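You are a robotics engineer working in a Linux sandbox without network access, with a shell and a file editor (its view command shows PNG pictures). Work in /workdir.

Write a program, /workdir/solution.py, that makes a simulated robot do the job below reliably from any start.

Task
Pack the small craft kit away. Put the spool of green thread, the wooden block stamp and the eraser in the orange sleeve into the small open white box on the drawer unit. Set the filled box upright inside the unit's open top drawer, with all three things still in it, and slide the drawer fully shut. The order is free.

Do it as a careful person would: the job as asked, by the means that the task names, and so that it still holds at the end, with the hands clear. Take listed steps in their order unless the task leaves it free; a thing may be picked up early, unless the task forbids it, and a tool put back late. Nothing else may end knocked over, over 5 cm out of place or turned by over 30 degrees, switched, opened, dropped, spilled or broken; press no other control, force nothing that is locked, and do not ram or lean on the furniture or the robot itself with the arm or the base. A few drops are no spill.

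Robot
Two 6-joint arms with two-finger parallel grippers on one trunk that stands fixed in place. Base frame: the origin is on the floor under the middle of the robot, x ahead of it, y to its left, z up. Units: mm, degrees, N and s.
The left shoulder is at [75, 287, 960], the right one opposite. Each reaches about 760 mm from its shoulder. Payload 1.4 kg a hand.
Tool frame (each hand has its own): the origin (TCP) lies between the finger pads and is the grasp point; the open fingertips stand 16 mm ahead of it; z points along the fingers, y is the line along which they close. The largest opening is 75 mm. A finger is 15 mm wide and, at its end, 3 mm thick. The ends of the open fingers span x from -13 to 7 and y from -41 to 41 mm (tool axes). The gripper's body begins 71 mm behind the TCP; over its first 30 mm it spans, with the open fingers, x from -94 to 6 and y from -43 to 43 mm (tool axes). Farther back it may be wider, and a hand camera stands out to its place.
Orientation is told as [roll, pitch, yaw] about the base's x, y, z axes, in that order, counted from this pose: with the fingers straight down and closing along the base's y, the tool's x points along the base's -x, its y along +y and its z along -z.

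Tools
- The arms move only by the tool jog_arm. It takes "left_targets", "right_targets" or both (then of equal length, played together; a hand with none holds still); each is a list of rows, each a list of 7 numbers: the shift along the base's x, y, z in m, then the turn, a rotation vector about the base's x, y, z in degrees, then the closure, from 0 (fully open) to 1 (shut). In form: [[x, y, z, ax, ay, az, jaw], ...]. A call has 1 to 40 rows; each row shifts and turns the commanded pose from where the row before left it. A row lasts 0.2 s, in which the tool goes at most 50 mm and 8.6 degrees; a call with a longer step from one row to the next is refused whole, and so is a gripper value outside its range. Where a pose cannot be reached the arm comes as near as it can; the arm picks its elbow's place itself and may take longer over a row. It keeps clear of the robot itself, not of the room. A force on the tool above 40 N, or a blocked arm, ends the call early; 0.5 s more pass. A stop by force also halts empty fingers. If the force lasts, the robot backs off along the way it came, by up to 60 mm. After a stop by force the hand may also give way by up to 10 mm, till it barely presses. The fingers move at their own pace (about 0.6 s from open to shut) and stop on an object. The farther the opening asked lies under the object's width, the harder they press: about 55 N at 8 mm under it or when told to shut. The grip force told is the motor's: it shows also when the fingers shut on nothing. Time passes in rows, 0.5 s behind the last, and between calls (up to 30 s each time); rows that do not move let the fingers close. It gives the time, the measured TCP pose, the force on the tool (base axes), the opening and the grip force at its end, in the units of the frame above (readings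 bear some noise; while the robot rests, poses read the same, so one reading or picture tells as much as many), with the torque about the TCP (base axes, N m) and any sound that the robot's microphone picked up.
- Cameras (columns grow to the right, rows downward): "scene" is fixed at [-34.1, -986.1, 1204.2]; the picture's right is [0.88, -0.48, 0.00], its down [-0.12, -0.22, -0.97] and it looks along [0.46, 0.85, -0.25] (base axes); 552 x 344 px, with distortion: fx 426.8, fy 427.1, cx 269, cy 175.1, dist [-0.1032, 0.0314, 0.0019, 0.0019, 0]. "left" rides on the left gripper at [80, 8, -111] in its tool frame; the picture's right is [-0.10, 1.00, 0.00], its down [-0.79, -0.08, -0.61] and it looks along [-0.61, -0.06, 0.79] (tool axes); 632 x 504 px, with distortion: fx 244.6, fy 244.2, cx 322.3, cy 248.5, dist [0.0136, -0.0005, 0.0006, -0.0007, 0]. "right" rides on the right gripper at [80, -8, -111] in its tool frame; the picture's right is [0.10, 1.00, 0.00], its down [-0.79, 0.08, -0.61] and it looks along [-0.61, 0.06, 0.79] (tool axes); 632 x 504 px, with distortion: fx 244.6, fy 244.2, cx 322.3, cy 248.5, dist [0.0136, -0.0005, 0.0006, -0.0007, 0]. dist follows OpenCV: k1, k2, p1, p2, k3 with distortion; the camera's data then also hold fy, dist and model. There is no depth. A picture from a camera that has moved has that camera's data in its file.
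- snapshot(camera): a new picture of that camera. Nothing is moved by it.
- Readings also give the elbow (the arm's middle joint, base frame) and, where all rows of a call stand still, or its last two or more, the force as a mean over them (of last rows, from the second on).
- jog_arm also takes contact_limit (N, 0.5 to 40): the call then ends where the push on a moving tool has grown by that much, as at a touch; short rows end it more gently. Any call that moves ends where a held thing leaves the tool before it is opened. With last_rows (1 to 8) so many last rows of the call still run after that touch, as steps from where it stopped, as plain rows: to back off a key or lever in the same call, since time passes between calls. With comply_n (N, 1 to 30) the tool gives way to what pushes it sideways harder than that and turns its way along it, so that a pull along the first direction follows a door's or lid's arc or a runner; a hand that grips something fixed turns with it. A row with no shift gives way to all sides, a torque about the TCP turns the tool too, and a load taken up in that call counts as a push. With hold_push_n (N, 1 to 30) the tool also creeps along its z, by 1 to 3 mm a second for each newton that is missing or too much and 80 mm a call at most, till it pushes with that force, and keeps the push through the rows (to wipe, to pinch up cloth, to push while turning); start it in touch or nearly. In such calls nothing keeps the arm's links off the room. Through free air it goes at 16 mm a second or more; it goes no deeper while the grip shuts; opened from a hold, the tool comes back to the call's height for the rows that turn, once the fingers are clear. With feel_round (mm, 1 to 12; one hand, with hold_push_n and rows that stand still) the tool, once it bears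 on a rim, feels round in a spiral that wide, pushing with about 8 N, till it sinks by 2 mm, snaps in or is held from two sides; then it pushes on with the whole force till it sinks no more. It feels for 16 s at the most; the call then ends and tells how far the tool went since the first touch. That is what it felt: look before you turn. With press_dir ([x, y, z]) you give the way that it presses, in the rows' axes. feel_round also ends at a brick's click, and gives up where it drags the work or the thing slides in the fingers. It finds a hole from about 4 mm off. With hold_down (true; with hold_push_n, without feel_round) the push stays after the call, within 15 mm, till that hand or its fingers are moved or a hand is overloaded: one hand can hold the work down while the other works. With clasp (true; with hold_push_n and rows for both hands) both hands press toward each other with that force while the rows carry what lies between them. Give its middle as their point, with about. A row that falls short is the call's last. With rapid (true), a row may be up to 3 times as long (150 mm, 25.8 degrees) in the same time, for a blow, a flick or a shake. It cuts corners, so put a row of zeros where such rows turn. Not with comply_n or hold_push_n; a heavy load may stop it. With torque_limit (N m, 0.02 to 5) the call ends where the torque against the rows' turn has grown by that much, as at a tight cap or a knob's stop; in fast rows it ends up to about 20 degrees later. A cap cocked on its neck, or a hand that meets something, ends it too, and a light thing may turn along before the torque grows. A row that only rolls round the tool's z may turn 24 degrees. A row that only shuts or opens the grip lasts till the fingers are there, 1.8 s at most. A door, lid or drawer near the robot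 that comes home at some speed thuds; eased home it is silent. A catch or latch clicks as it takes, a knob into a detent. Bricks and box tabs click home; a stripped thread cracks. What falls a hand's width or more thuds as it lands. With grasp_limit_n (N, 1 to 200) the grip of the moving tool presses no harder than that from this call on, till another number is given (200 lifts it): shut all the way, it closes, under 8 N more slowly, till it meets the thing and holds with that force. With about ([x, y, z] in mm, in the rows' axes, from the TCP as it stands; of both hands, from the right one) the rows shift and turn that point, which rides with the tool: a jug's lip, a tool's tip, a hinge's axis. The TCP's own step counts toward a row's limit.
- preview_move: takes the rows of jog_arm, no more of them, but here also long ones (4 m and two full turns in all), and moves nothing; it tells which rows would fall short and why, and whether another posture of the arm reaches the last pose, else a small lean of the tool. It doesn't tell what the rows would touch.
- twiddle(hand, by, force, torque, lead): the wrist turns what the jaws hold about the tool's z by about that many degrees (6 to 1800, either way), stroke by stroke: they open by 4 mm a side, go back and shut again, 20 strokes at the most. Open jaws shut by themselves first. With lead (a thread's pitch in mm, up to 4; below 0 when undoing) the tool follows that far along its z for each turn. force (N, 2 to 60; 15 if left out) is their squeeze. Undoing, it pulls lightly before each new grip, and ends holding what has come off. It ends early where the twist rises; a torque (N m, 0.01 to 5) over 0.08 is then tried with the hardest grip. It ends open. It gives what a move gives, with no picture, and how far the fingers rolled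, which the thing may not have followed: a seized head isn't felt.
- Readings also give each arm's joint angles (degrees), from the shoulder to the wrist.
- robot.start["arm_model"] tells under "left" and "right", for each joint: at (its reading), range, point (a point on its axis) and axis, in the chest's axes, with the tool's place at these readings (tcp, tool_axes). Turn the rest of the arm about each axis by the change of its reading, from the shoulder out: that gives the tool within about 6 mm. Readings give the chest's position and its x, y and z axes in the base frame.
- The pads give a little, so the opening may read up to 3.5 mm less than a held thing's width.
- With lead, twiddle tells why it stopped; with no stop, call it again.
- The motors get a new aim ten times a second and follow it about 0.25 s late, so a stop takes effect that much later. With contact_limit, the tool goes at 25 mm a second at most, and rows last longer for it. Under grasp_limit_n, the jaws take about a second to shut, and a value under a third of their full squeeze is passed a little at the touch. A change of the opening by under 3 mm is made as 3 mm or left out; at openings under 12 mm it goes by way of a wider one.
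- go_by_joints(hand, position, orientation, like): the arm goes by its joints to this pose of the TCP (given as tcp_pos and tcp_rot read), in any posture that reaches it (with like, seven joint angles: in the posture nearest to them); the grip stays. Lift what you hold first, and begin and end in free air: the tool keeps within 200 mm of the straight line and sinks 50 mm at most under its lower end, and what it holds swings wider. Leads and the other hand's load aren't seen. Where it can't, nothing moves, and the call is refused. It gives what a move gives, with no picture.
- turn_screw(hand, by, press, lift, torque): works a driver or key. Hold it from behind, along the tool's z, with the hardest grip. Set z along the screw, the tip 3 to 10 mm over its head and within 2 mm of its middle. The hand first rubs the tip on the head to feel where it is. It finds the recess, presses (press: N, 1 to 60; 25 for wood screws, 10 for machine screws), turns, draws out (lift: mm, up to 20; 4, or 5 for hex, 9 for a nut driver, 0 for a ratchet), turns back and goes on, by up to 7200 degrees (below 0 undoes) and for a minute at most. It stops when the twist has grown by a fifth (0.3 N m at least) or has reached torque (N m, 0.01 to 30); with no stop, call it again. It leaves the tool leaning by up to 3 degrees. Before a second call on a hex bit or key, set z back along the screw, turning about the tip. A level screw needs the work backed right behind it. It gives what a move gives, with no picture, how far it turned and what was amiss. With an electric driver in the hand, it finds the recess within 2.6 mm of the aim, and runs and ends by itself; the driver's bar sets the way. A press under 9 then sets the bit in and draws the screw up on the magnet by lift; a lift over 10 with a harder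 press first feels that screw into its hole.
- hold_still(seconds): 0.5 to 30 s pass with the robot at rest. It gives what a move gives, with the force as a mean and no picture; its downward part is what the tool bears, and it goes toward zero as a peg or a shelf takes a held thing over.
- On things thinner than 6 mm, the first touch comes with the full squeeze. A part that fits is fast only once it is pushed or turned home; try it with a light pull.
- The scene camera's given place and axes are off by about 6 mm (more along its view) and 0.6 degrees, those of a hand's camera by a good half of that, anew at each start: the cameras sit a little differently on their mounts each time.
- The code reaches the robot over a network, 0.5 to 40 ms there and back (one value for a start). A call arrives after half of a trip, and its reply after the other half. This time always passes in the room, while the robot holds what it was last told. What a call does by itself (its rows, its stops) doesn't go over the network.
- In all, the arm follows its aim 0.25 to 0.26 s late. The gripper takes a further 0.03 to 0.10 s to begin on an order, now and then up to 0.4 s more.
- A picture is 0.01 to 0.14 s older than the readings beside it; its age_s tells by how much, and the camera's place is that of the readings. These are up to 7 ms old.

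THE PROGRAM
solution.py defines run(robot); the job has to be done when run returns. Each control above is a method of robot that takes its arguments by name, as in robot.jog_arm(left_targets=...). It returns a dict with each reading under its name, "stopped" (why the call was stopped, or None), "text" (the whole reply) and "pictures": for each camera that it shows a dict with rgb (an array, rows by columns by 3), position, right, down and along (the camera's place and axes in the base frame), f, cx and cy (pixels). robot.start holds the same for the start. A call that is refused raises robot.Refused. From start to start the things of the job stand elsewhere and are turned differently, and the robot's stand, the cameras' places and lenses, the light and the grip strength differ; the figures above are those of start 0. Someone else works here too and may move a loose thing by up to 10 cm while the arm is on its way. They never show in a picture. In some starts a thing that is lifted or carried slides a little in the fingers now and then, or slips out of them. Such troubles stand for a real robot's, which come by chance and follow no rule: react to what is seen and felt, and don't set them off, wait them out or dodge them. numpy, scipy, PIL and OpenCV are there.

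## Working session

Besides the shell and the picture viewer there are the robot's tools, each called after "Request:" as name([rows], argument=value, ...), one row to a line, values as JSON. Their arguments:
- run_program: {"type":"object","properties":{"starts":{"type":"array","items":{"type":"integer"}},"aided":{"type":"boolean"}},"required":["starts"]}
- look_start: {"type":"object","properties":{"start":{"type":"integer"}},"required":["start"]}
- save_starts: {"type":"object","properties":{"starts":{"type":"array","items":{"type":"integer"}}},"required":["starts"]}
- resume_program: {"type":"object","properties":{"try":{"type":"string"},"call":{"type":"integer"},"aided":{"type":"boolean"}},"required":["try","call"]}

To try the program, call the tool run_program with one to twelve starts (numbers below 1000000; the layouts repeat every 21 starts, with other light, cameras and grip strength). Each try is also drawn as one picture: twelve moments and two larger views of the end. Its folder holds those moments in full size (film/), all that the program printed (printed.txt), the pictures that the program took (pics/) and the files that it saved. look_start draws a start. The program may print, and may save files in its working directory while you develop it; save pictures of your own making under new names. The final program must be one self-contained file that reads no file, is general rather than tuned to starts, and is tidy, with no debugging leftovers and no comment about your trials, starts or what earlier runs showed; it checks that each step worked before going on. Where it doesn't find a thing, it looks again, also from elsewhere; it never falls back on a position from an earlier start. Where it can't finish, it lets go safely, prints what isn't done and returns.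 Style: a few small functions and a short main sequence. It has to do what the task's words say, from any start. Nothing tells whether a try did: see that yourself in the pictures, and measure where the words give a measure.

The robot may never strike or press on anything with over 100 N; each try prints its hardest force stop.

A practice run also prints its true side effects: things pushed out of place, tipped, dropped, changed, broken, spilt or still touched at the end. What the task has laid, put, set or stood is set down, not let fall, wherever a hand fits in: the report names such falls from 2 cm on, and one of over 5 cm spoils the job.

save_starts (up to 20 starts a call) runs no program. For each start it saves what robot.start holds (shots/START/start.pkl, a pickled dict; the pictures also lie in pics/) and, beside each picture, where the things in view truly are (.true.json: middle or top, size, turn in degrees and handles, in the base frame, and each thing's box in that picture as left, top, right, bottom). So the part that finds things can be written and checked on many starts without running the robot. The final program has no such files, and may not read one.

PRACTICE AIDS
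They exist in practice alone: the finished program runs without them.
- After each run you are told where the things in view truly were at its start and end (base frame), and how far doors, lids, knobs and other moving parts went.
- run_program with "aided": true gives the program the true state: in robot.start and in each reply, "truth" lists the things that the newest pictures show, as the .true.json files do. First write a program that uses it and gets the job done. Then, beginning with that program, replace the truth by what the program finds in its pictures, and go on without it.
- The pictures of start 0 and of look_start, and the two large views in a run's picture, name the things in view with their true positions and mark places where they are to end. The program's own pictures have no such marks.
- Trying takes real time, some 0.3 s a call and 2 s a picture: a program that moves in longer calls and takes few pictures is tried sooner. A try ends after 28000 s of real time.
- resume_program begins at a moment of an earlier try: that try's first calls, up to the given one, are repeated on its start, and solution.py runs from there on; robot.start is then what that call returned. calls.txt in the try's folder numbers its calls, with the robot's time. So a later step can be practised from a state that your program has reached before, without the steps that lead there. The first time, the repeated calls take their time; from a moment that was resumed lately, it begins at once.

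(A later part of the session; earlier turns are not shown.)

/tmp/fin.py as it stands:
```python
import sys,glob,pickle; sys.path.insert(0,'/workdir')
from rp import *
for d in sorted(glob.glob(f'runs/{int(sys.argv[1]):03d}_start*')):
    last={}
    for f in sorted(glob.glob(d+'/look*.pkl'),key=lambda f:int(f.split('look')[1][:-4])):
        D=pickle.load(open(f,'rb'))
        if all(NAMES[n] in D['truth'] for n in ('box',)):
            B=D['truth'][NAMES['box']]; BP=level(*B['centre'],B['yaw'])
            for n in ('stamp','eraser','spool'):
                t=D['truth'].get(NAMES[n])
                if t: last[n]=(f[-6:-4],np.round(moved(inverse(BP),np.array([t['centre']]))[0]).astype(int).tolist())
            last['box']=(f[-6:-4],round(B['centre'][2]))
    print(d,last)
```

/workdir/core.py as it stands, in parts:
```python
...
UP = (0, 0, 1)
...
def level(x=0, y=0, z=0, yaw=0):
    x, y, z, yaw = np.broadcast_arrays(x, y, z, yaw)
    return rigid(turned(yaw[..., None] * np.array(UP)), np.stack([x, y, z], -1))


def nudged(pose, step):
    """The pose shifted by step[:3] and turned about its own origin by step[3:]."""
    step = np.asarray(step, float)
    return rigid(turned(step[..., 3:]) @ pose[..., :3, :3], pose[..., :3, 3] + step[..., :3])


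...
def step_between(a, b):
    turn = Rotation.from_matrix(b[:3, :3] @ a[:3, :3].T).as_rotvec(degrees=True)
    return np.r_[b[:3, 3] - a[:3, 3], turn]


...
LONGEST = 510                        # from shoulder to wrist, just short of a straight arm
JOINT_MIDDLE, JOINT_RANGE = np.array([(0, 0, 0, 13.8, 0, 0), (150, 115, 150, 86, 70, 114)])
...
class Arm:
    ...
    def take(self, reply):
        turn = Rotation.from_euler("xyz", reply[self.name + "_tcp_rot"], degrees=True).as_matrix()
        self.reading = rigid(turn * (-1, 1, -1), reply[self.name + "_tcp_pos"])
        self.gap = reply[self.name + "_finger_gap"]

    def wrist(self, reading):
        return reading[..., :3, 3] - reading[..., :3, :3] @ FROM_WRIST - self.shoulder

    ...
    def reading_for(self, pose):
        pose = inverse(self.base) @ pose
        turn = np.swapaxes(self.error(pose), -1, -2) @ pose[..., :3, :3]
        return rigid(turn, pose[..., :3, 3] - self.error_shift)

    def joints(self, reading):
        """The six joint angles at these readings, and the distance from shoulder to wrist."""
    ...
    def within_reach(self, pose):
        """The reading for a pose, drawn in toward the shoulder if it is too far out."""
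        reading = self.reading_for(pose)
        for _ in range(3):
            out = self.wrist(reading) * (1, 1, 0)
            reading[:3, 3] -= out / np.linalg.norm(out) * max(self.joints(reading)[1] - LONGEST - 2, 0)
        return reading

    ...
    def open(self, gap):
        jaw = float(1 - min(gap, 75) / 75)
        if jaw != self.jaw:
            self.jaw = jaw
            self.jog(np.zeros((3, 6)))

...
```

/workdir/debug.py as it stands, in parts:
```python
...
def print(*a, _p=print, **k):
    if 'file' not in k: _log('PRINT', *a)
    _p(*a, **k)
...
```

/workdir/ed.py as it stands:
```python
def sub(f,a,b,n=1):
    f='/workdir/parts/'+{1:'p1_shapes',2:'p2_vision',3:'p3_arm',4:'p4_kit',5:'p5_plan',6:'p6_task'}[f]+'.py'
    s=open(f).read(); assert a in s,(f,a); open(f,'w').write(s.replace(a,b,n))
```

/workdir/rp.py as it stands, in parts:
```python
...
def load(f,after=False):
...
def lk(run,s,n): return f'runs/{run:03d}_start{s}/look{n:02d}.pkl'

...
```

```bash
cd /workdir && sed -n 1200,1572p solution.py
```

```text
def touching(points, heading, tilt, roll):
    """Poses that bring the middle of the shut fingertips to these points."""
    poses = hand(heading, tilt, roll=roll)
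    poses[:, :3, 3] = points - poses[:, :3, :3] @ (0, 0, 16)
    return poses


def best_drag(kit, thing):
    """An arm, a pose of its shut fingertips in the box or beyond an item's edge, and the way to pull.

    Rubber clings to the top, so for the stamp and the eraser the fingers stay steep enough to hook them."""
    arm, is_box = kit.near_arm(thing), thing is kit.box
    outward = level(yaw=bearing(thing.pose[:3, 3] - arm.foot))[:3, 0]
    tilts = np.arange(41, 63 if thing in (kit.stamp, kit.eraser) else 87, 3)
    turn, tilt, roll, offset, height = grid(np.arange(-15, 16, 5), tilts, ROLLS, np.arange(-44, 45, 3),
                                            (-9, -4) if is_box else (3,))
    points = thing.pose[:3, 3] + np.outer(offset, outward) + np.outer(height + thing.height() / 2, UP)
    poses = touching(points, bearing(outward) + turn, tilt, roll)
    far_edge = 14 if thing is kit.spool else (thing.size / 2 / (abs(outward @ thing.pose[:3, :3]) + 1e-6)).min()
    best_offset = 0 if is_box else far_edge + 10
    value = reach_value(arm, poses, 2) - .4 * abs(offset - best_offset) - .05 * (abs(turn) + tilt) - 2 * height
    keep, balls = np.flatnonzero(np.isfinite(value) & (offset > 8 - far_edge)), padded(arm, 0)
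    clear = clearance(poses[keep], balls, [thing] * is_box)
    for along in [level(*-way * outward) @ poses[keep] for way in np.linspace(0, DRAG, 4)]:
        pressed = level(z=-PRESS * (not is_box)) @ along
        clear = np.min([clear, clearance(along, balls, [kit.unit, kit.drawer] + kit.room, 0, 5),
                        clearance(pressed, balls, kit.placed(thing, kit.unit, kit.drawer)) - 5], 0)
    keep, value = keep[clear > 2], (value[keep] + .3 * np.minimum(clear, ROOMY))[clear > 2]
    return (arm, poses[keep[value.argmax()]], -DRAG * outward) if len(keep) else None


def best_push(kit):
    """An arm, a pose of its shut fingers at the drawer's front, and how far it can push from there."""
    front, best, best_value = kit.drawer.pose[0, 3], None, -np.inf
    heading, tilt, roll, y = grid(np.arange(-90, 91, 10), np.arange(-20, 66, 7), ROLLS, np.arange(-120, 121, 30))
    poses = touching(np.c_[0 * y + front, y, 0 * y - 45], heading, tilt, roll)
    fingers = moved(poses, np.r_[finger_points(0, 1), finger_points(0, -1)])
    sloping = np.where(fingers[..., 2] < -18, fingers[..., 0], -np.inf).max(1) - front
    poses[:, 0, 3] -= sloping
    for arm in kit.arms:
        balls, start = hand_balls(0, arm.side), level(-PUSH_START) @ poses
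        value = reach_value(arm, start) + 4 * poses[:, 0, 2] - .3 * sloping
        value -= .01 * (abs(y) + abs(roll) + np.hypot(*arm.foot[:2]))
        keep = np.flatnonzero(np.isfinite(value) & (sloping < 20))
        room = clearance(start[keep], balls, [kit.unit, kit.drawer] + kit.room)
        value[keep] += np.minimum(room, 12) + .3 * np.minimum(clearance(start[keep], balls, kit.room), 25)
        keep = keep[room > 3]
        keep = keep[clearance(poses[keep], balls[balls[:, 2] < -35], [kit.drawer]) > 4]
        for way in np.linspace(0, -front, 5)[1:]:
            ends = level(way) @ poses[keep]
            clear = clearance(ends, balls[balls[:, 2] < -10], [kit.unit] + kit.room)
            good = (clear > 4) & (arm.slack(level(25) @ ends) > 0)
            worth = .03 * way + 12 * (way == -front) + value[keep] + .5 * np.minimum(clear, 12)
            keep, worth = keep[good], worth[good]
            if len(keep) and worth.max() > best_value:
                best, best_value = (arm, poses[keep[worth.argmax()]], way), worth.max()
    return best


# ---------------------------------------------------------------- handling

def take_turn(kit, arm):
    """Move the other arm out of the way, and let this one get its bearings before its first task."""
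    for other in kit.arms:
        if other is not arm:
            other.park()
    kit.busy = arm
    if arm.sighted_at is None:
        look_at(kit, (130, 0, 0), 400, 38, [arm])


def look_at(kit, point, distance, steep, arms=None):
    view = best_view(kit, arms or kit.arms, np.array(point), distance, steep)
    if view is not None:
        arm, pose = view
        if arms is None:
            take_turn(kit, arm)
        arm.rise()
        arm.open(75)
        arm.travel(pose, 15)
        return kit.look(arm), arm.pose @ arm.mount


def survey(kit):
    """Look closely at each thing whose pose is rough, and from one side after another for missing ones."""
    views = [((130, 0, 0), 330, 38), ((-110, 0, DRAWER_FLOOR), 330, 5), ((200, 110, 0), 260, 40),
             ((200, -110, 0), 260, 40), ((60, 120, 0), 240, 25), ((60, -120, 0), 240, 25), ((300, 0, 0), 300, 50)]
    if kit.box.pose is not None:
        views.insert(1, (kit.box.pose[:3, 3], 230, 0))
    for _ in range(20):
        rough = next((thing for thing in kit.things if thing.pose is not None and thing.doubt == ROUGH), None)
        if rough is not None:
            if look_at(kit, rough.pose[:3, 3], 250, 20) and not rough.seen and rough.inside is None:
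                kit.shift(rough, None)
            elif rough.doubt == ROUGH:
                rough.doubt = 4
        elif kit.missing() and views:
            look_at(kit, *views.pop(0))
    if kit.box.pose is None:
        raise Trouble("the box is not in sight")


def descend(arm, pose):
    """Go down to a pose from above it, with a halt on the way to take out the soft arm's drift."""
    top = arm.raised(pose)
    arm.settle(top, 4, 2)
    for stage in [level(z=25) @ pose] * int(top[2, 3] > pose[2, 3] + 35) + [pose]:
        arm.lower(stage)
        arm.settle(stage, 3)


def home_in(kit, arm, pose, aim, short):
    """Bring the hand to just short of a pose, which aim tells anew after each look."""
    for _ in range(5):
        arm.travel(pose)
        for high in True, False:
            kit.look(arm)
            pose, last = aim(), pose
            if np.linalg.norm((pose - last)[:3, 3]) + 40 * np.linalg.norm((pose - last)[:3, 1]) > 16:
                break
            if high:
                descend(arm, level(z=short) @ pose)
            else:
                arm.settle(level(z=short) @ pose)
        else:
            return pose
    raise Trouble("the hand's aim keeps changing")


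def drift(kit, thing, before):
    """The shift and turn of a thing from where it was seen before, which have to be small."""
    if thing.pose is None:
        raise Trouble(f"the {thing.name} is not where it was")
    turn = bearing((thing.pose @ inverse(before))[:3, 0])
    if thing is kit.spool and abs(thing.pose[2, 2]) > .7:
        turn = 0
    shift, tipped = np.linalg.norm((thing.pose - before)[:3, 3]), abs(thing.height() - thing.height(before)) > 3
    if shift > 12 or abs(turn) > 12 or tipped:
        raise Trouble(f"the {thing.name} lies elsewhere now")
    return level(*thing.pose[:3, 3], turn) @ level(*-before[:3, 3])


def pick_up(kit, thing, grasp):
    arm, before = grasp.arm, thing.pose
    kit.tried.append(grasp.tool)
    take_turn(kit, arm)
    arm.rise()
    arm.open(grasp.gap)
    home_in(kit, arm, grasp.tool, lambda: drift(kit, thing, before) @ grasp.tool, 0)
    held = drift(kit, thing, before) @ grasp.tool @ grasp.grip
    arm.open(0)
    if not .4 * grasp.width < arm.gap < grasp.width + 5:
        arm.open(grasp.gap)
        raise Trouble(f"the fingers missed the {thing.name}")
    arm.load, arm.grip, arm.taken_at = thing, inverse(arm.pose) @ held, arm.pose
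    arm.rise()


def release(kit, arm, room):
    kit.shift(arm.load, arm.load_set_down())
    arm.load = None
    arm.open(arm.gap + 2 * np.clip(room, 4.5, 14))
    arm.rise()


def carry(kit, thing, move, where):
    """Keep as near to the planned move as the grip and the places allow when they are seen afresh."""
    arm, frame = move.grasp.arm, kit.box if where is in_box else kit.unit
    planned = inverse(frame.pose) @ move.tool

    def aim():
        nonlocal move, planned
        if arm.gap < EMPTY or kit.box.pose is None:
            raise Trouble(f"the {thing.name} is gone from the hand or the box from its place")
        grasp = move.grasp._replace(grip=inverse(arm.pose) @ arm.load_set_down())
        poses, merit = where(kit, thing)
        off = np.linalg.norm((poses @ inverse(grasp.grip) - frame.pose @ planned)[:, :3], axis=1)
        moves = placings(kit, thing, grasp, poses, merit - off @ (0, 12, 0, .3), 400, 5)
        if not moves:
            raise Trouble(f"no room for the {thing.name}")
        move = max(moves, key=lambda other: other.value)
        planned = inverse(frame.pose) @ move.tool
        return move.tool

    pick_up(kit, thing, move.grasp)
    pose = home_in(kit, arm, move.tool, aim, 13)
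    arm.touch_down(level(z=2) @ pose, max(20 - (pose @ move.grasp.grip - move.place)[2, 3], 8))
    release(kit, arm, move.clear + 1)
    kit.shift(thing, move.place)
    thing.doubt = 4
    kit.look(arm)


def drag(kit, thing):
    """Draw a thing that is too far away to be grasped toward the robot with the fingertips."""
    plan, before = best_drag(kit, thing), thing.pose
    if plan is None:
        return False
    arm, pose, way = plan
    take_turn(kit, arm)
    arm.rise()
    arm.open(0)
    pose = home_in(kit, arm, pose, lambda: level(*(drift(kit, thing, before) @ before - before)[:3, 3]) @ pose, 14)
    arm.lower(pose)
    pose = level(z=-PRESS * (thing is not kit.box)) @ pose
    arm.go([level(*way * k) @ pose for k in np.linspace(0, 1, 12)], 6)
    kit.shift(thing, level(*way) @ thing.pose)
    thing.doubt = ROUGH
    look_at(kit, thing.pose[:3, 3], 260, 35)
    return True


def let_go(kit):
    """Put back what a hand still holds, doubt where the things are, and raise the hands."""
    for arm in kit.arms:
        if arm.load is not None:
            thing = arm.load
            arm.rest()
            lost = arm.gap < EMPTY
            if not lost:
                try:
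                    arm.travel(arm.taken_at)
                    kit.look(arm)
                    arm.touch_down(arm.taken_at, np.inf)
                except Trouble as trouble:
                    print("In putting back:", trouble)
                    lost = True
            release(kit, arm, 8)
            if lost:
                kit.shift(thing, None)
                kit.fallen.append(thing)
        arm.rise()
    for thing in [kit.box] + kit.loose():
        thing.doubt = ROUGH


# ---------------------------------------------------------------- the job

def bring(kit, thing, where):
    """Carry a thing to the best of these places. Tells whether there was one, other than where it is."""
    moves = all_moves(kit, thing, where)
    if moves and np.linalg.norm((moves[0].place - thing.pose)[:3]) > 25:
        carry(kit, thing, moves[0], where)
        return True
    return False


def out_of_reach(kit, thing):
    return not any(grasps(kit, arm, thing, kit.things) for arm in kit.arms)


def remedies(kit, moves, loss):
    """What may make packing easier. Where the hand fits badly into the box on the top, it is filled in the drawer."""
    fetch = [(item, nearer) for item in moves if not moves[item] or moves[item][0].value < -8]
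    if kit.stowed():
        return fetch + [(kit.box, nearer)] * (not any(moves.values()))
    return [(kit.box, nearer)] + fetch + [(kit.box, in_drawer)] * int(loss > 8)


def pack_one(kit, tried):
    """Put one more item in the box, or else bring the box or an item to where that is easier."""
    for thing in [kit.box] + kit.loose():
        if out_of_reach(kit, thing) and drag(kit, thing):
            return
    moves = {item: all_moves(kit, item, in_box) for item in kit.loose()}
    item, move, value = next_packing(kit, moves)
    loss = -6 * len(moves) - 2 - value
    for thing, where in remedies(kit, moves, loss) if loss > 0 else []:
        remedy = (thing, where, kit.stowed(), len(moves))
        if remedy not in tried and bring(kit, thing, where):
            tried.append(remedy)
            return
    if item is not None:
        carry(kit, item, move, in_box)
    elif not any(drag(kit, thing) for thing in moves if thing.pose[0, 3] > DRAG + 30):
        raise Trouble("no way to pack the " + ", ".join(thing.name for thing in moves))


def stow_box(kit):
    if not (bring(kit, kit.box, in_drawer) or bring(kit, kit.box, nearer) or drag(kit, kit.box)):
        raise Trouble("no way to carry the box")


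def lay_again(kit, thing):
    """Take up a thing that slipped from the fingers and fell into its place, and set it down properly."""
    where, landed = (in_drawer, kit.stowed()) if thing is kit.box else (in_box, thing in kit.packed())
    moves = all_moves(kit, thing, where) if landed else []
    if moves:
        carry(kit, thing, moves[0], where)


def pack(kit, tried):
    """One step toward a filled box in the drawer. Tells whether that is reached."""
    take_turn(kit, kit.busy or kit.near_arm(kit.box))
    survey(kit)
    if not kit.loose():
        look_at(kit, kit.box.pose[:3, 3], 230, 0)
        for item in kit.packed():
            if not (item.seen or kit.covered(item)):
                kit.shift(item, None)
        survey(kit)
    if kit.fallen:
        lay_again(kit, kit.fallen.pop())
    elif kit.loose():
        pack_one(kit, tried)
    elif not kit.stowed():
        stow_box(kit)
    else:
        return True
    return False


def shut_drawer(kit):
    """Push the drawer in as far as one pose of the hand allows. Tells whether it is then shut."""
    push, before = best_push(kit), kit.drawer.pose[0, 3]
    if push is None:
        raise Trouble("no way to push the drawer")
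    arm, pose, way = push
    start = level(-PUSH_START) @ pose
    take_turn(kit, arm)
    arm.rise()
    arm.open(0)
    home_in(kit, arm, start, lambda: start, 0)
    stalls, arm.clicked = 0, False
    arm.go([level(x) @ pose for x in np.arange(0, way - 10, 10)], 12)
    while before + way > -1 and stalls < (1 if arm.clicked else 5) and (arm.pose - pose)[0, 3] < way + 20:
        reached = (arm.pose - pose)[0, 3]
        arm.follow([level(reached + (5 if arm.clicked else 12)) @ pose], 4, contact_limit=20)
        stalls += (arm.pose - pose)[0, 3] < reached + 3
    front = min(before + (arm.pose - pose)[0, 3], 0)
    kit.drawer.pose = level(front)
    if kit.box.pose is not None:
        kit.shift(kit.box, level(front - before) @ kit.box.pose)
    arm.settle(level(-35) @ arm.pose, 12)
    if arm.clicked and front > -15:
        return True
    view = look_at(kit, (front, 0, -22), 280, 15)
    if view is not None:
        kit.drawer.pose = level(min(-kit.find_opening(*view, np.arange(0, 340, 2)), front))
    return kit.drawer.pose[0, 3] > -7


def persist(kit, step, tries, *args):
    """Repeat a step until it tells that its aim is reached, starting afresh after any trouble."""
    troubled = False
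    for _ in range(tries):
        try:
            if troubled:
                let_go(kit)
            troubled = False
            if step(kit, *args):
                return
        except (Trouble, kit.robot.Refused) as trouble:
            print("Starting afresh:", trouble)
            troubled = True
    let_go(kit)
    raise Trouble("too many attempts")


def run(robot):
    kit, todo = Kit(robot), ["the filled box is not in the drawer", "the drawer is not shut"]
    try:
        persist(kit, Kit.find_unit, 5)
        persist(kit, pack, 30, [])
        todo[:1] = [f"the {name} was not seen in the box" for name in kit.missing()]
        persist(kit, shut_drawer, 5)
        todo.pop()
        for arm in kit.arms:
            arm.park()
    except (Trouble, robot.Refused) as trouble:
        print("Stopped:", trouble)
    print("Not done: " + "; ".join(todo) if todo else "The kit is packed away.")
```

```bash
cd /workdir && cat /tmp/lim.py; python /tmp/lim.py 035 043 2>&1 | tail -40; cat ed.py; cat build.py
```

```text
import sys,glob,pickle; sys.path.insert(0,'/workdir')
from rp import *
np.set_printoptions(precision=0,suppress=True,linewidth=200)
k,_,_=load(lk(43,424,42),True)
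for run in sys.argv[1:]:
  tot=0
  for fn in sorted(glob.glob(f'runs/{int(run):03d}_start*/jogs.pkl')):
    f=open(fn,'rb'); prev=None
    while True:
        try: n,kind,kw,r=pickle.load(f)
        except EOFError: break
        if kind=='jog_arm':
            nm='left' if 'left_targets' in kw else 'right'; arm=k.arms[nm=='right']; arm.take(prev); p=arm.reading; P=[]
            for row in kw[nm+'_targets']: p=nudged(p,np.r_[np.array(row[:3])*1000,row[3:6]]); P.append(p)
            a,l=arm.joints(np.array(P)); over=(abs(a-JOINT_MIDDLE)-JOINT_RANGE).max(0); arm.take(r); miss=step_between(arm.reading,p)
            if len(P)>5 and (over.max()>3 or np.linalg.norm(miss[:3])>35 or r['stopped']): print(fn[5:-9],n,len(P),'over',over.clip(0),'miss',miss,'gap',r[nm+'_finger_gap'],'F',np.array(r[nm+'_contact_force']),(r['stopped'] or '')[20:60])
        prev=r
035_start400 164 14 over [0. 0. 0. 6. 0. 0.] miss [-6. -1. -8. -0.  0.  7.] gap 2.6 F [ 2. -1. -1.] 
035_start404 48 10 over [ 0.  0.  0. 13.  0.  0.] miss [-7. -0. 59.  0. -1.  0.] gap 25.8 F [ 5. -1. -0.] 
035_start404 52 7 over [ 0.  0.  0. 13.  0.  0.] miss [-3.  1. 59.  0. -2.  0.] gap 25.8 F [-7.  1. -1.] 
035_start404 53 7 over [ 0.  0.  0. 13.  0.  0.] miss [-4. -1. 59. -0. -1.  0.] gap 25.8 F [-4.  0.  0.] 
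035_start404 54 40 over [ 0.  0.  0. 12.  0.  0.] miss [ 79. 150.  36.  -3.  -2. -68.] gap 25.8 F [ 1.  0. -2.] 
035_start404 109 8 over [0. 0. 0. 0. 0. 0.] miss [ 9.  5. 34.  2. -4. -0.] gap 2.4 F [ 7.  2. -4.] 
035_start405 77 34 over [0. 0. 0. 8. 0. 0.] miss [ -4.  11. -13.   0.   0.   8.] gap 53.2 F [-8. -2. -2.] 
035_start406 347 10 over [0. 0. 0. 0. 0. 0.] miss [ 2.  7. -3.  2.  0.  1.] gap 0.0 F [-2. -0.  0.] ight hand): the force on the tool change
035_start408 2 12 over [0. 0. 0. 3. 0. 0.] miss [ 21. 225.  -5.   1.  -1.   0.] gap 75.0 F [ 3. -5.  2.] 
043_start423 16 8 over [0. 0. 0. 0. 0. 0.] miss [ 7.  1. 28.  1. -3.  0.] gap 0.0 F [-1. -0.  0.] ght hand): the held thing left the tool;
043_start424 115 6 over [0. 0. 0. 0. 0. 0.] miss [16. 11. 35.  3. -6.  0.] gap 25.8 F [ 2.  2. -1.] 
043_start424 149 6 over [0. 0. 0. 0. 0. 0.] miss [17.  8. 46.  3. -6.  0.] gap 26.1 F [12.  5. -2.] 
043_start424 274 36 over [ 0.  0.  0. 13.  0.  0.] miss [-83.  22. -25.   7.   2. -25.] gap 2.4 F [-17.   7.  -9.] 
043_start424 275 16 over [ 0.  0.  0. 13.  0.  0.] miss [-81.  24.  19.   3.  -1. -24.] gap 2.4 F [-24.  11.  -9.] ft hand): the force on the tool passed i
043_start425 87 40 over [0. 0. 0. 7. 0. 0.] miss [  2. -33.  -9.  -1.   0.  21.] gap 20.8 F [ 4.  3. -0.] 
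043_start425 89 13 over [0. 0. 0. 9. 0. 0.] miss [ 6. -4. 12. -0. -0.  3.] gap 20.8 F [ 8.  3. -0.] 
043_start425 90 6 over [0. 0. 0. 8. 0. 0.] miss [ 8. -3. 12. -0. -1.  3.] gap 20.8 F [6. 2. 0.] 
043_start425 93 6 over [0. 0. 0. 7. 0. 0.] miss [  8.   3.  13.   1.  -1. -10.] gap 20.8 F [-1.  0. -1.] 
043_start426 78 32 over [ 0.  0.  0. 11.  0.  0.] miss [-9. 18. -9.  0. -0. 12.] gap 53.2 F [-5. -2. -1.] 
043_start426 79 6 over [0. 0. 0. 7. 0. 0.] miss [-3. 10.  1.  0. -1.  6.] gap 53.2 F [-3. -2. -2.] 
043_start427 307 10 over [0. 0. 0. 0. 0. 0.] miss [ 7. -2. -2. -1. -0. -0.] gap 0.0 F [ 0.  1. -0.] ght hand): the force on the tool changed
def sub(f,a,b,n=1):
    f='/workdir/parts/'+{1:'p1_shapes',2:'p2_vision',3:'p3_arm',4:'p4_kit',5:'p5_plan',6:'p6_task'}[f]+'.py'
    s=open(f).read(); assert a in s,(f,a); open(f,'w').write(s.replace(a,b,n))
import glob,sys
core=''.join(open(f).read() for f in sorted(glob.glob('/workdir/parts/p*.py')))
open('/workdir/core.py','w').write(core)
if len(sys.argv)>1:
    open('/workdir/solution.py','w').write(core+''.join('\n'+open(f).read() for f in sys.argv[1:] if f!='final'))
```

```bash
cd /workdir && cat debug.py | head -150; ls; ls tries 2>/dev/null | tail
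```

```text
# ---- dev logging
import time as _time, pickle as _pickle, traceback as _tb
np.set_printoptions(precision=1, suppress=True, linewidth=200)
_N = {'spool': 'thread spool', 'box': 'storage box', 'stamp': 'wood block stamp', 'eraser': 'eraser'}
_D = dict(n=0, truth={}, U=None, t=0, t0=_time.time(), looks=[])
_logf = open('log.txt', 'w')
def _log(*a):
    print(f'[{_D["t"]:5.0f}|{_time.time()-_D["t0"]:4.0f}]', *a, file=_logf, flush=True)
def _tl(T): return f'({T[0,3]:.0f},{T[1,3]:.0f},{T[2,3]:.0f} t{np.degrees(np.arccos(np.clip(-T[2,2],-1,1))):.0f} h{bearing(T[:3,2]-T[:3,0]):.0f})'
def _note(r):
    _D['t'] = r.get('time_s', _D['t'])
    if r.get('truth'):
        tr = r['truth']; tr = tr['things'] if isinstance(tr, dict) and 'things' in tr else tr
        _D['truth'] = {t['name']: t for t in tr} if isinstance(tr, list) else tr
        t = _D['truth'].get('top craft drawer unit drawer inside')
        if _D['U'] is None and t: _D['U'] = level(t['top'][0], t['top'][1], 780, t['yaw'] + 90) @ level(40)
class _Rob:
    def __init__(s, r): s.r = r; s.start = r.start; s.Refused = r.Refused; s.n = 0; _note(r.start); _pickle.dump((0, 'start', {}, {q: v for q, v in r.start.items() if q not in ('truth', 'pictures', 'text')}), open('jogs.pkl', 'wb'))
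    def __getattr__(s, k):
        def f(**kw):
            r = getattr(s.r, k)(**kw); _note(r); s.n += 1
            if k in ('jog_arm', 'hold_still'):
                with open('jogs.pkl', 'ab') as jf: _pickle.dump((s.n, k, kw, {q: v for q, v in r.items() if q not in ('truth', 'pictures', 'text')}), jf)
            if k == 'jog_arm':
                a = 'left' if 'left_targets' in kw else 'right'; rows = np.array(kw[a + '_targets'])
                _log(f'  #{s.n} jog {a[0]} n{len(rows)} d{rows[:,:3].sum(0)*1000} r{np.linalg.norm(rows[:,3:6].sum(0)):.0f} -> {np.array(r[a+"_tcp_pos"])} F{np.array(r[a+"_contact_force"])} gap {r[a+"_finger_gap"]}', r['stopped'] or '', *[l for l in r['text'].split('\n') if 'sound' in l.lower() or 'heard' in l.lower()])
            return r
        return f
def _draw(pic, eye, bodies, k=1):
    im = np.ascontiguousarray(pic.data['rgb'][..., ::-1]).copy()
    for b in bodies:
        if b.pose is None: continue
        free = pic.free; pic.free = np.ones_like(free)
        P, _, _, seen, _ = pic.view(b.shape.edges, b.pose[None], eye, screens_of(b, [o for o in bodies if o.pose is not None])); pic.free = free
        for x, y in zip(*pic.pixels(P[seen])): cv2.circle(im, (int(round(x)), int(round(y))), 1, (0, 0, 255) if b.seen or b.colour is None else (255, 0, 0), -1)
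    return im
def _state(kit):
    return dict(extra={b.name: (b.doubt, b.inside) for b in kit.things}, bodies={b.name: (None if b.pose is None else b.pose.copy()) for b in [kit.unit, kit.drawer] + kit.things}, base=kit.arms[0].base,
                arms={a.name: {k: (v.name if isinstance(v, Body) else v) for k, v in a.__dict__.items() if k != 'robot'} for a in kit.arms})
def _beliefs(kit):
    out = []
    for b in kit.things:
        s = b.name[:3] + ('+' if b.seen else '-')
        if hasattr(b, 'report'): s += '[%.0f %.0f %.0f]' % tuple(np.array(b.report) * 10); del b.report
        if b.pose is not None:
            s += '(%.0f,%.0f,%.0f y%.0f%s)' % (*b.pose[:3, 3], bearing(b.pose[:3, 0]) % 180, '' if b.pose[2, 2] > .99 else ' L%.0f' % np.degrees(np.arccos(np.clip(b.pose[2, 2], -1, 1))))
            t = _D['truth'].get(_N[b.name])
            if t and _D['U'] is not None and 'centre' in t:
                T = inverse(_D['U']) @ level(*t['centre'], t.get('yaw', 0))
                s += 'e(%.0f,%.0f,%.0f y%.0f)' % (*(b.pose - T)[:3, 3], 0 if b is kit.spool else (bearing(b.pose[:3, 0]) - bearing(T[:3, 0]) + 90) % 180 - 90)
        out.append(s)
    return ' '.join(out) + ' dr%.0f' % kit.drawer.pose[0, 3]
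_quality = Kit.quality
def _quality2(kit, picture, eye, thing, pose, screens):
    thing.report = _quality(kit, picture, eye, thing, pose, screens); return thing.report
Kit.quality = _quality2
_look = Kit.look
def _look2(kit, arm):
    before, st = arm.pose, _state(kit)
    pic = _look(kit, arm); _D['n'] += 1
    _log(f'LOOK {_D["n"]} {arm.name[0]} {_tl(arm.pose)} corr{step_between(before, arm.pose)}', _beliefs(kit))
    im = _draw(pic, arm.pose @ arm.mount, [kit.unit, kit.drawer] + kit.things)[::-1, ::-1].copy()
    cv2.putText(im, str(_D['n']), (5, 25), 0, .9, (0, 255, 255), 2); cv2.imwrite(f'look{_D["n"]:02d}.jpg', im)
    _pickle.dump(dict(data=pic.data, state=st, arm=arm.name, truth=_D['truth'], U=_D['U'], after=_state(kit)), open(f'look{_D["n"]:02d}.pkl', 'wb'))
    return pic
Kit.look = _look2
_carry = carry
def carry(kit, thing, move, where):
    g = move.grasp
    _log(f'CARRY {thing.name} {where.__name__} {g.arm.name} from {_tl(g.tool)} w{g.width:.0f} gap{g.gap:.0f} g{g.value:.0f} to {_tl(move.tool)} v{move.value:.0f} c{move.clear:.0f}')
    return _carry(kit, thing, move, where)
_drag = drag
def drag(kit, thing):
    _log(f'DRAG {thing.name}'); return _drag(kit, thing)
def print(*a, _p=print, **k):
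    if 'file' not in k: _log('PRINT', *a)
    _p(*a, **k)
_lower = Arm.lower
def _lower2(arm, pose, *a, **k):
    try: return _lower(arm, pose, *a, **k)
    finally: _log(f' lower to {_tl(pose)} left {step_between(arm.pose, pose)}')
Arm.lower = _lower2
_run = run
def run(robot):
    try: _run(_Rob(robot))
    except Exception:
        _log(_tb.format_exc()); raise
    finally: _log('END')
build.py
core.py
debug.py
dev.py
devfit.py
dl.py
dv.py
ed.py
ends.py
exp1.py
exp_drag.py
good_r36.py
inject.py
inject2.py
inject3.py
jd.py
kin.py
lg.sh
lib0.py
m.py
mc.py
parts
pics
pm.py
policies.py
rp.py
runs
shots
sim_plan.py
sm.py
solution.py
start0
tools_mont.py
tools_sum.py
viz
```

```bash
cd /workdir && cat > /tmp/e1.py <<'EOF'
import sys; sys.path.insert(0,'/workdir')
from ed import sub
sub(3,'''        """The reading for a pose, drawn in toward the shoulder if it is too far out."""
        reading = self.reading_for(pose)
        for _ in range(3):
            out = self.wrist(reading) * (1, 1, 0)
            reading[:3, 3] -= out / np.linalg.norm(out) * max(self.joints(reading)[1] - LONGEST - 2, 0)
        return reading
''','''        """The reading for a pose, drawn in if it is too far out and leaned if the wrist cannot bend so far."""
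        reading = self.reading_for(pose)
        for _ in range(3):
            angles, length = self.joints(reading)
            out = level(yaw=angles[0])[:3, 0]
            too_far, too_bent = length - LONGEST - 2, (angles - JOINT_MIDDLE - JOINT_RANGE)[3] - 1
            reading = nudged(reading, np.r_[-out * max(too_far, 0), np.cross(out, UP) * max(too_bent, 0)])
        return reading
''')
EOF
python /tmp/e1.py && python build.py debug.py && cat > /tmp/t1.py <<'EOF'
import sys,glob,pickle; sys.path.insert(0,'/workdir')
from rp import *
np.set_printoptions(precision=1,suppress=True,linewidth=200)
k,_,_=load(lk(43,424,42),True)
for run,st,ns in (35,404,(48,54)),(43,424,(274,275)),(43,425,(87,89)),(43,426,(78,)),(35,405,(77,)):
  for fn in sorted(glob.glob(f'runs/{int(run):03d}_start{st}*/jogs.pkl')):
    f=open(fn,'rb'); prev=None
    while True:
        try: n,kind,kw,r=pickle.load(f)
        except EOFError: break
        if kind=='jog_arm' and n in ns:
            nm='left' if 'left_targets' in kw else 'right'; arm=k.arms[nm=='right']; arm.take(prev); p=arm.reading; P=[]
            arm.error_turn=np.eye(3); arm.error_shift=np.zeros(3)
            for row in kw[nm+'_targets']: p=nudged(p,np.r_[np.array(row[:3])*1000,row[3:6]]); P.append(p)
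            a,l=arm.joints(np.array(P)); i=(abs(a-JOINT_MIDDLE)-JOINT_RANGE)[:,3].argmax()
            q=arm.within_reach(arm.base@P[i]); a2,l2=arm.joints(q)
            print(st,n,a[i],l[i].round(),'->',a2,l2.round(),step_between(P[i],q))
        prev=r
EOF
python /tmp/t1.py
```

```text
404 48 [  -1.1   59.6   14.4  112.5  -29.7 -104.5] 512.0 -> [  -1.1   39.8   50.5   84.5  -29.7 -104.5] 467.0 [ -0.1   0.    0.   -0.2 -11.7   0. ]
404 54 [  0.2  60.2  16.1 111.5 -30.7 -98.7] 511.0 -> [  0.2  42.2  48.8  86.1 -30.7 -98.7] 470.0 [  0.   -0.    0.    0.  -10.7  -0. ]
424 274 [-33.7  63.6  12.3 112.6  43.2 105.4] 513.0 -> [-33.7  43.6  49.4  83.8  43.2 105.4] 469.0 [-1.   0.7  0.  -6.5 -9.8  0. ]
424 275 [-33.1  60.9  12.9 113.2  43.9 105.9] 513.0 -> [-33.1  40.5  50.3  83.8  43.9 105.9] 467.0 [ -0.8   0.5   0.   -6.7 -10.4  -0. ]
425 87 [  17.7   61.3   17.4  106.4  -13.5 -102.8] 510.0 -> [  17.7   50.1   38.3   91.1  -13.5 -102.8] 488.0 [ 0.  -0.   0.   1.7 -5.4 -0. ]
425 89 [  16.7   63.1   13.7  109.2  -14.2 -107.7] 512.0 -> [  16.7   46.8   44.3   86.5  -14.2 -107.7] 478.0 [-0.5 -0.1  0.   2.4 -8.1  0. ]
426 78 [  18.7   64.5    9.8  111.3  -27.6 -102.2] 514.0 -> [  18.7   43.7   48.5   82.8  -27.6 -102.2] 471.0 [-2.2 -0.7  0.   3.4 -9.9 -0. ]
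405 77 [  18.7   60.8   16.9  107.6  -27.6 -101.3] 511.0 -> [  18.7   48.    40.8   89.8  -27.6 -101.3] 484.0 [ 0.  -0.   0.   2.2 -6.5 -0. ]
```

```bash
cd /workdir && cat > /tmp/e2.py <<'EOF'
import sys; sys.path.insert(0,'/workdir')
from ed import sub
sub(3,'''        for _ in range(3):
            angles, length = self.joints(reading)
''','''        for _ in range(5):
            angles, length = self.joints(reading)
''')
sub(3,'np.cross(out, UP) * max(too_bent, 0)','np.cross(out, UP) * max(too_bent, 0) / 3')
EOF
python /tmp/e2.py && python build.py debug.py && python /tmp/t1.py
```

```text
404 48 [  -1.1   59.6   14.4  112.5  -29.7 -104.5] 512.0 -> [  -1.1   50.6   31.2  100.8  -29.7 -104.5] 497.0 [-0.1  0.   0.  -0.1 -3.9  0. ]
404 54 [  0.2  60.2  16.1 111.5 -30.7 -98.7] 511.0 -> [  0.2  52.   31.3 100.8 -30.7 -98.7] 497.0 [ 0.  -0.   0.   0.  -3.8 -0. ]
424 274 [-33.7  63.6  12.3 112.6  43.2 105.4] 513.0 -> [-33.7  54.   30.5 100.1  43.2 105.4] 498.0 [-1.   0.7  0.  -2.2 -3.3  0. ]
424 275 [-33.1  60.9  12.9 113.2  43.9 105.9] 513.0 -> [-33.1  51.3  30.9 100.6  43.9 105.9] 498.0 [-0.8  0.5  0.  -2.2 -3.5 -0. ]
425 87 [  17.7   61.3   17.4  106.4  -13.5 -102.8] 510.0 -> [  17.7   56.7   26.1  100.4  -13.5 -102.8] 503.0 [ 0.  -0.   0.   0.6 -1.8 -0. ]
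425 89 [  16.7   63.1   13.7  109.2  -14.2 -107.7] 512.0 -> [  16.7   55.7   28.    99.6  -14.2 -107.7] 501.0 [-0.5 -0.1  0.   0.8 -2.7  0. ]
426 78 [  18.7   64.5    9.8  111.3  -27.6 -102.2] 514.0 -> [  18.7   53.8   30.1   98.2  -27.6 -102.2] 499.0 [-2.2 -0.7  0.   1.1 -3.3 -0. ]
405 77 [  18.7   60.8   16.9  107.6  -27.6 -101.3] 511.0 -> [  18.7   55.4   27.1  100.5  -27.6 -101.3] 502.0 [ 0.  -0.   0.   0.7 -2.2 -0. ]
```

Request:
run_program(starts=[404,424,425,426], aided=true)

```text
start 404: the program ran to its end; ended at 313 s after 179 calls; force stops 0; side effects: none; picture: runs/045_start404/film.png
truly, at the start (base frame, mm): thread spool middle [542.0, 338.0, 801.0], turned 122.0 degrees; storage box middle [629.0, 503.0, 802.0], turned -150.0 degrees; wood block stamp middle [643.0, 304.0, 793.0], turned 157.0 degrees; eraser middle [524.0, 575.0, 786.0], turned 41.0 degrees; top craft drawer unit drawer inside top [439.0, 326.0, 649.0], turned -45.0 degrees; top craft drawer unit drawer middle [381.0, 267.0, 680.0], slid to 240.0 (shut 0.0, open 335.0); punch plunger middle [629.0, 21.0, 800.0], slid to -0.0 (shut 0.0, open 16.0); punch lever middle [651.0, 43.0, 808.0], turned to -9.0 degrees (shut -9.0, open 2.0); circle punch middle [651.0, 43.0, 784.0], turned -45.0 degrees; orange card strip middle [788.0, -117.0, 760.0], its own corners [[761.0, -185.0, 760.0], [851.0, -78.0, 760.0], [816.0, -49.0, 760.0], [726.0, -156.0, 760.0]], 100% lying open
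truly, at the end (base frame, mm): top craft drawer unit drawer middle [550.0, 437.0, 680.0], slid to -0.0 (shut 0.0, open 335.0); punch plunger middle [629.0, 21.0, 800.0], slid to -0.0 (shut 0.0, open 16.0); punch lever middle [651.0, 43.0, 808.0], turned to -9.0 degrees (shut -9.0, open 2.0); circle punch middle [651.0, 43.0, 784.0], turned -45.0 degrees; orange card strip middle [788.0, -117.0, 760.0], its own corners [[761.0, -185.0, 760.0], [851.0, -78.0, 760.0], [816.0, -49.0, 760.0], [726.0, -156.0, 760.0]], 100% lying open
truly, parts that move: top craft drawer unit drawer slides from 0 (shut) to 335 (open) mm: 240 at the start, 0 to 240 on the way, -0 at the end; punch plunger slides from 0 (shut) to 16 (open) mm: -0 at the start, -0 to -0 on the way, -0 at the end; punch lever turns from -9 (shut) to 2 (open) degrees: -9 at the start, -9 to -9 on the way, -9 at the end; second craft drawer unit drawer slides from 0 (shut) to 335 (open) mm: 0 at the start, 0 to 0 on the way, 0 at the end; press crank turns from 0 (shut) to 360 (open) degrees: 0 at the start, 0 to 0 on the way, 0 at the end; press roller turns from 0 (shut) to 360 (open) degrees: 0 at the start, 0 to 0 on the way, 0 at the end; stapler arm turns from 0 (shut) to 9 (open) degrees: -0 at the start, -0 to -0 on the way, -0 at the end; third craft drawer unit drawer slides from 0 (shut) to 335 (open) mm: 0 at the start, 0 to 0 on the way, 0 at the end
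Starting afresh: the left arm stopped: stopped in row 7 (left hand): the held thing left the tool; the commanded pose is now the measured one
The kit is packed away.

start 424: the program ran to its end; ended at 334 s after 192 calls; force stops 0; side effects: none; picture: runs/045_start424/film.png
truly, at the start (base frame, mm): thread spool middle [709.0, -176.0, 801.0], turned 94.0 degrees; storage box middle [678.0, -19.0, 802.0], turned -137.0 degrees; wood block stamp middle [616.0, -177.0, 793.0], turned 100.0 degrees; eraser middle [730.0, 96.0, 786.0], turned 169.0 degrees; top craft drawer unit drawer inside top [541.0, -30.0, 649.0], turned -90.0 degrees; top craft drawer unit drawer middle [458.0, -30.0, 680.0], slid to 240.0 (shut 0.0, open 335.0); punch plunger middle [459.0, -380.0, 800.0], slid to -0.0 (shut 0.0, open 16.0); punch lever middle [491.0, -380.0, 808.0], turned to -9.0 degrees (shut -9.0, open 2.0); circle punch middle [491.0, -380.0, 784.0], turned -90.0 degrees; orange card strip middle [475.0, -590.0, 760.0], its own corners [[407.0, -619.0, 760.0], [547.0, -606.0, 760.0], [543.0, -562.0, 760.0], [403.0, -574.0, 760.0]], 100% lying open; brown kraft card middle [485.0, -715.0, 760.0], its own corners [[408.0, -764.0, 760.0], [556.0, -771.0, 760.0], [562.0, -667.0, 760.0], [414.0, -659.0, 760.0]], 100% lying open; press crank middle [649.0, -535.0, 863.0], turned to 0.0 degrees (shut 0.0, open 360.0)
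truly, at the end (base frame, mm): thread spool middle [700.0, 50.0, 674.0], turned 155.0 degrees; storage box middle [699.0, 11.0, 671.0], turned -90.0 degrees; wood block stamp middle [695.0, -9.0, 666.0], turned -90.0 degrees; eraser middle [691.0, -7.0, 686.0], turned -180.0 degrees; top craft drawer unit drawer middle [698.0, -30.0, 680.0], slid to -0.0 (shut 0.0, open 335.0); punch plunger middle [459.0, -380.0, 800.0], slid to -0.0 (shut 0.0, open 16.0); punch lever middle [491.0, -380.0, 808.0], turned to -9.0 degrees (shut -9.0, open 2.0); circle punch middle [491.0, -380.0, 784.0], turned -90.0 degrees
truly, parts that move: top craft drawer unit drawer slides from 0 (shut) to 335 (open) mm: 240 at the start, -0 to 240 on the way, -0 at the end; punch plunger slides from 0 (shut) to 16 (open) mm: -0 at the start, -0 to -0 on the way, -0 at the end; punch lever turns from -9 (shut) to 2 (open) degrees: -9 at the start, -9 to -9 on the way, -9 at the end; press crank turns from 0 (shut) to 360 (open) degrees: 0 at the start, 0 to 0 on the way, 0 at the end; press roller turns from 0 (shut) to 360 (open) degrees: 0 at the start, 0 to 0 on the way, 0 at the end; stapler arm turns from 0 (shut) to 9 (open) degrees: -0 at the start, -0 to -0 on the way, -0 at the end
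The kit is packed away.

start 425: the program ran to its end; ended at 239 s after 145 calls; force stops 0; side effects: none; picture: runs/045_start425/film.png
truly, at the start (base frame, mm): thread spool middle [542.0, 338.0, 801.0], turned 122.0 degrees; storage box middle [629.0, 503.0, 802.0], turned -150.0 degrees; wood block stamp middle [643.0, 304.0, 793.0], turned 157.0 degrees; eraser middle [524.0, 575.0, 786.0], turned 41.0 degrees; top craft drawer unit drawer inside top [439.0, 326.0, 649.0], turned -45.0 degrees; top craft drawer unit drawer middle [381.0, 267.0, 680.0], slid to 240.0 (shut 0.0, open 335.0); punch plunger middle [629.0, 21.0, 800.0], slid to -0.0 (shut 0.0, open 16.0); punch lever middle [651.0, 43.0, 808.0], turned to -9.0 degrees (shut -9.0, open 2.0)
truly, at the end (base frame, mm): top craft drawer unit drawer middle [550.0, 437.0, 680.0], slid to -0.0 (shut 0.0, open 335.0); punch plunger middle [629.0, 21.0, 800.0], slid to -0.0 (shut 0.0, open 16.0); punch lever middle [651.0, 43.0, 808.0], turned to -9.0 degrees (shut -9.0, open 2.0); circle punch middle [651.0, 43.0, 784.0], turned -45.0 degrees; orange card strip middle [788.0, -117.0, 760.0], its own corners [[761.0, -185.0, 760.0], [851.0, -78.0, 760.0], [816.0, -49.0, 760.0], [726.0, -156.0, 760.0]], 100% lying open
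truly, parts that move: top craft drawer unit drawer slides from 0 (shut) to 335 (open) mm: 240 at the start, -0 to 240 on the way, -0 at the end; punch plunger slides from 0 (shut) to 16 (open) mm: -0 at the start, -0 to -0 on the way, -0 at the end; punch lever turns from -9 (shut) to 2 (open) degrees: -9 at the start, -9 to -9 on the way, -9 at the end; second craft drawer unit drawer slides from 0 (shut) to 335 (open) mm: 0 at the start, 0 to 0 on the way, 0 at the end; press crank turns from 0 (shut) to 360 (open) degrees: 0 at the start, 0 to 0 on the way, 0 at the end; press roller turns from 0 (shut) to 360 (open) degrees: 0 at the start, 0 to 0 on the way, 0 at the end; stapler arm turns from 0 (shut) to 9 (open) degrees: -0 at the start, -0 to -0 on the way, -0 at the end; third craft drawer unit drawer slides from 0 (shut) to 335 (open) mm: 0 at the start, 0 to 0 on the way, 0 at the end
The kit is packed away.

start 426: the program ran to its end; ended at 272 s after 141 calls; force stops 0; side effects: none; picture: runs/045_start426/film.png
truly, at the start (base frame, mm): thread spool middle [683.0, 511.0, 801.0], turned -115.0 degrees; storage box middle [506.0, 486.0, 802.0], turned 36.0 degrees; wood block stamp middle [626.0, 314.0, 793.0], turned -91.0 degrees; eraser middle [433.0, 535.0, 786.0], turned 48.0 degrees; top craft drawer unit drawer inside top [439.0, 326.0, 649.0], turned -45.0 degrees; top craft drawer unit drawer middle [381.0, 267.0, 680.0], slid to 240.0 (shut 0.0, open 335.0); punch plunger middle [629.0, 21.0, 800.0], slid to -0.0 (shut 0.0, open 16.0); punch lever middle [651.0, 43.0, 808.0], turned to -9.0 degrees (shut -9.0, open 2.0)
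truly, at the end (base frame, mm): top craft drawer unit drawer middle [550.0, 437.0, 680.0], slid to -0.0 (shut 0.0, open 335.0); punch plunger middle [629.0, 21.0, 800.0], slid to -0.0 (shut 0.0, open 16.0); punch lever middle [651.0, 43.0, 808.0], turned to -9.0 degrees (shut -9.0, open 2.0)
truly, parts that move: top craft drawer unit drawer slides from 0 (shut) to 335 (open) mm: 240 at the start, 0 to 240 on the way, -0 at the end; punch plunger slides from 0 (shut) to 16 (open) mm: -0 at the start, -0 to -0 on the way, -0 at the end; punch lever turns from -9 (shut) to 2 (open) degrees: -9 at the start, -9 to -9 on the way, -9 at the end; second craft drawer unit drawer slides from 0 (shut) to 335 (open) mm: 0 at the start, 0 to 0 on the way, 0 at the end; third craft drawer unit drawer slides from 0 (shut) to 335 (open) mm: 0 at the start, 0 to 0 on the way, 0 at the end; stapler arm turns from 0 (shut) to 9 (open) degrees: -0 at the start, -0 to -0 on the way, -0 at the end; press crank turns from 0 (shut) to 360 (open) degrees: 0 at the start, 0 to 0 on the way, 0 at the end; press roller turns from 0 (shut) to 360 (open) degrees: 0 at the start, 0 to 0 on the way, 0 at the end
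The kit is packed away.
```

```bash
cd /workdir && python /tmp/fin.py 45; python /tmp/lim.py 045; python sm.py 45 404 | cut -c1-260 | head -70
```

```text
runs/045_start404 {'stamp': ('36', [-20, -13, -5]), 'eraser': ('36', [-24, 35, -12]), 'spool': ('36', [20, 18, 3]), 'box': ('36', 671)}
runs/045_start424 {'stamp': ('32', [20, -3, -5]), 'eraser': ('32', [18, -8, 15]), 'spool': ('32', [-39, 1, 3]), 'box': ('32', 671)}
runs/045_start425 {'stamp': ('27', [-24, -3, -5]), 'eraser': ('27', [-22, -1, 15]), 'spool': ('27', [26, -7, 3]), 'box': ('27', 671)}
runs/045_start426 {'stamp': ('26', [-6, 21, 7]), 'eraser': ('26', [1, 22, -12]), 'spool': ('26', [-23, -23, 3]), 'box': ('26', 671)}
045_start404 102 11 over [0. 0. 0. 0. 0. 0.] miss [-3. -3. 24. -1.  1. -0.] gap 0.0 F [ 0. -1. -0.] ft hand): the held thing left the tool; 
045_start426 75 34 over [0. 0. 0. 3. 0. 0.] miss [-3.  3. -3. -0.  1.  1.] gap 53.2 F [-5. -1.  0.] 
045_start404 
  1|sta>box l t40 w32 g-1 c7 
  6|era>box l t40 w22 g-0 c10 
  11|spo>box l t30 w28 g0 c10 
  17|box>wer l t30 w3 g-2 c10 !#102 stopped in row 7 (left hand): the held thing left the tool;  <19|Starting afresh: the left arm stopped: stopped in row 7 (left hand): the held thing left the tool; the commanded pose is now the measured one> L20:box?,era? L2
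  28|box>wer l t40 w3 g-0 c18 !#175 heard: click <36|The kit is packed away.> [ 314| 304] 
```

```bash
cd /workdir && python build.py final && python -c "import ast;ast.parse(open('solution.py').read())" && awk 'length>120' solution.py | wc -l && diff good_r36.py solution.py
```

```text
0
545c545
<         """The reading for a pose, drawn in toward the shoulder if it is too far out."""
---
>         """The reading for a pose, drawn in if it is too far out and leaned if the wrist cannot bend so far."""
547,549c547,551
<         for _ in range(3):
<             out = self.wrist(reading) * (1, 1, 0)
<             reading[:3, 3] -= out / np.linalg.norm(out) * max(self.joints(reading)[1] - LONGEST - 2, 0)
---
>         for _ in range(5):
>             angles, length = self.joints(reading)
>             out = level(yaw=angles[0])[:3, 0]
>             too_far, too_bent = length - LONGEST - 2, (angles - JOINT_MIDDLE - JOINT_RANGE)[3] - 1
>             reading = nudged(reading, np.r_[-out * max(too_far, 0), np.cross(out, UP) * max(too_bent, 0) / 3])
```

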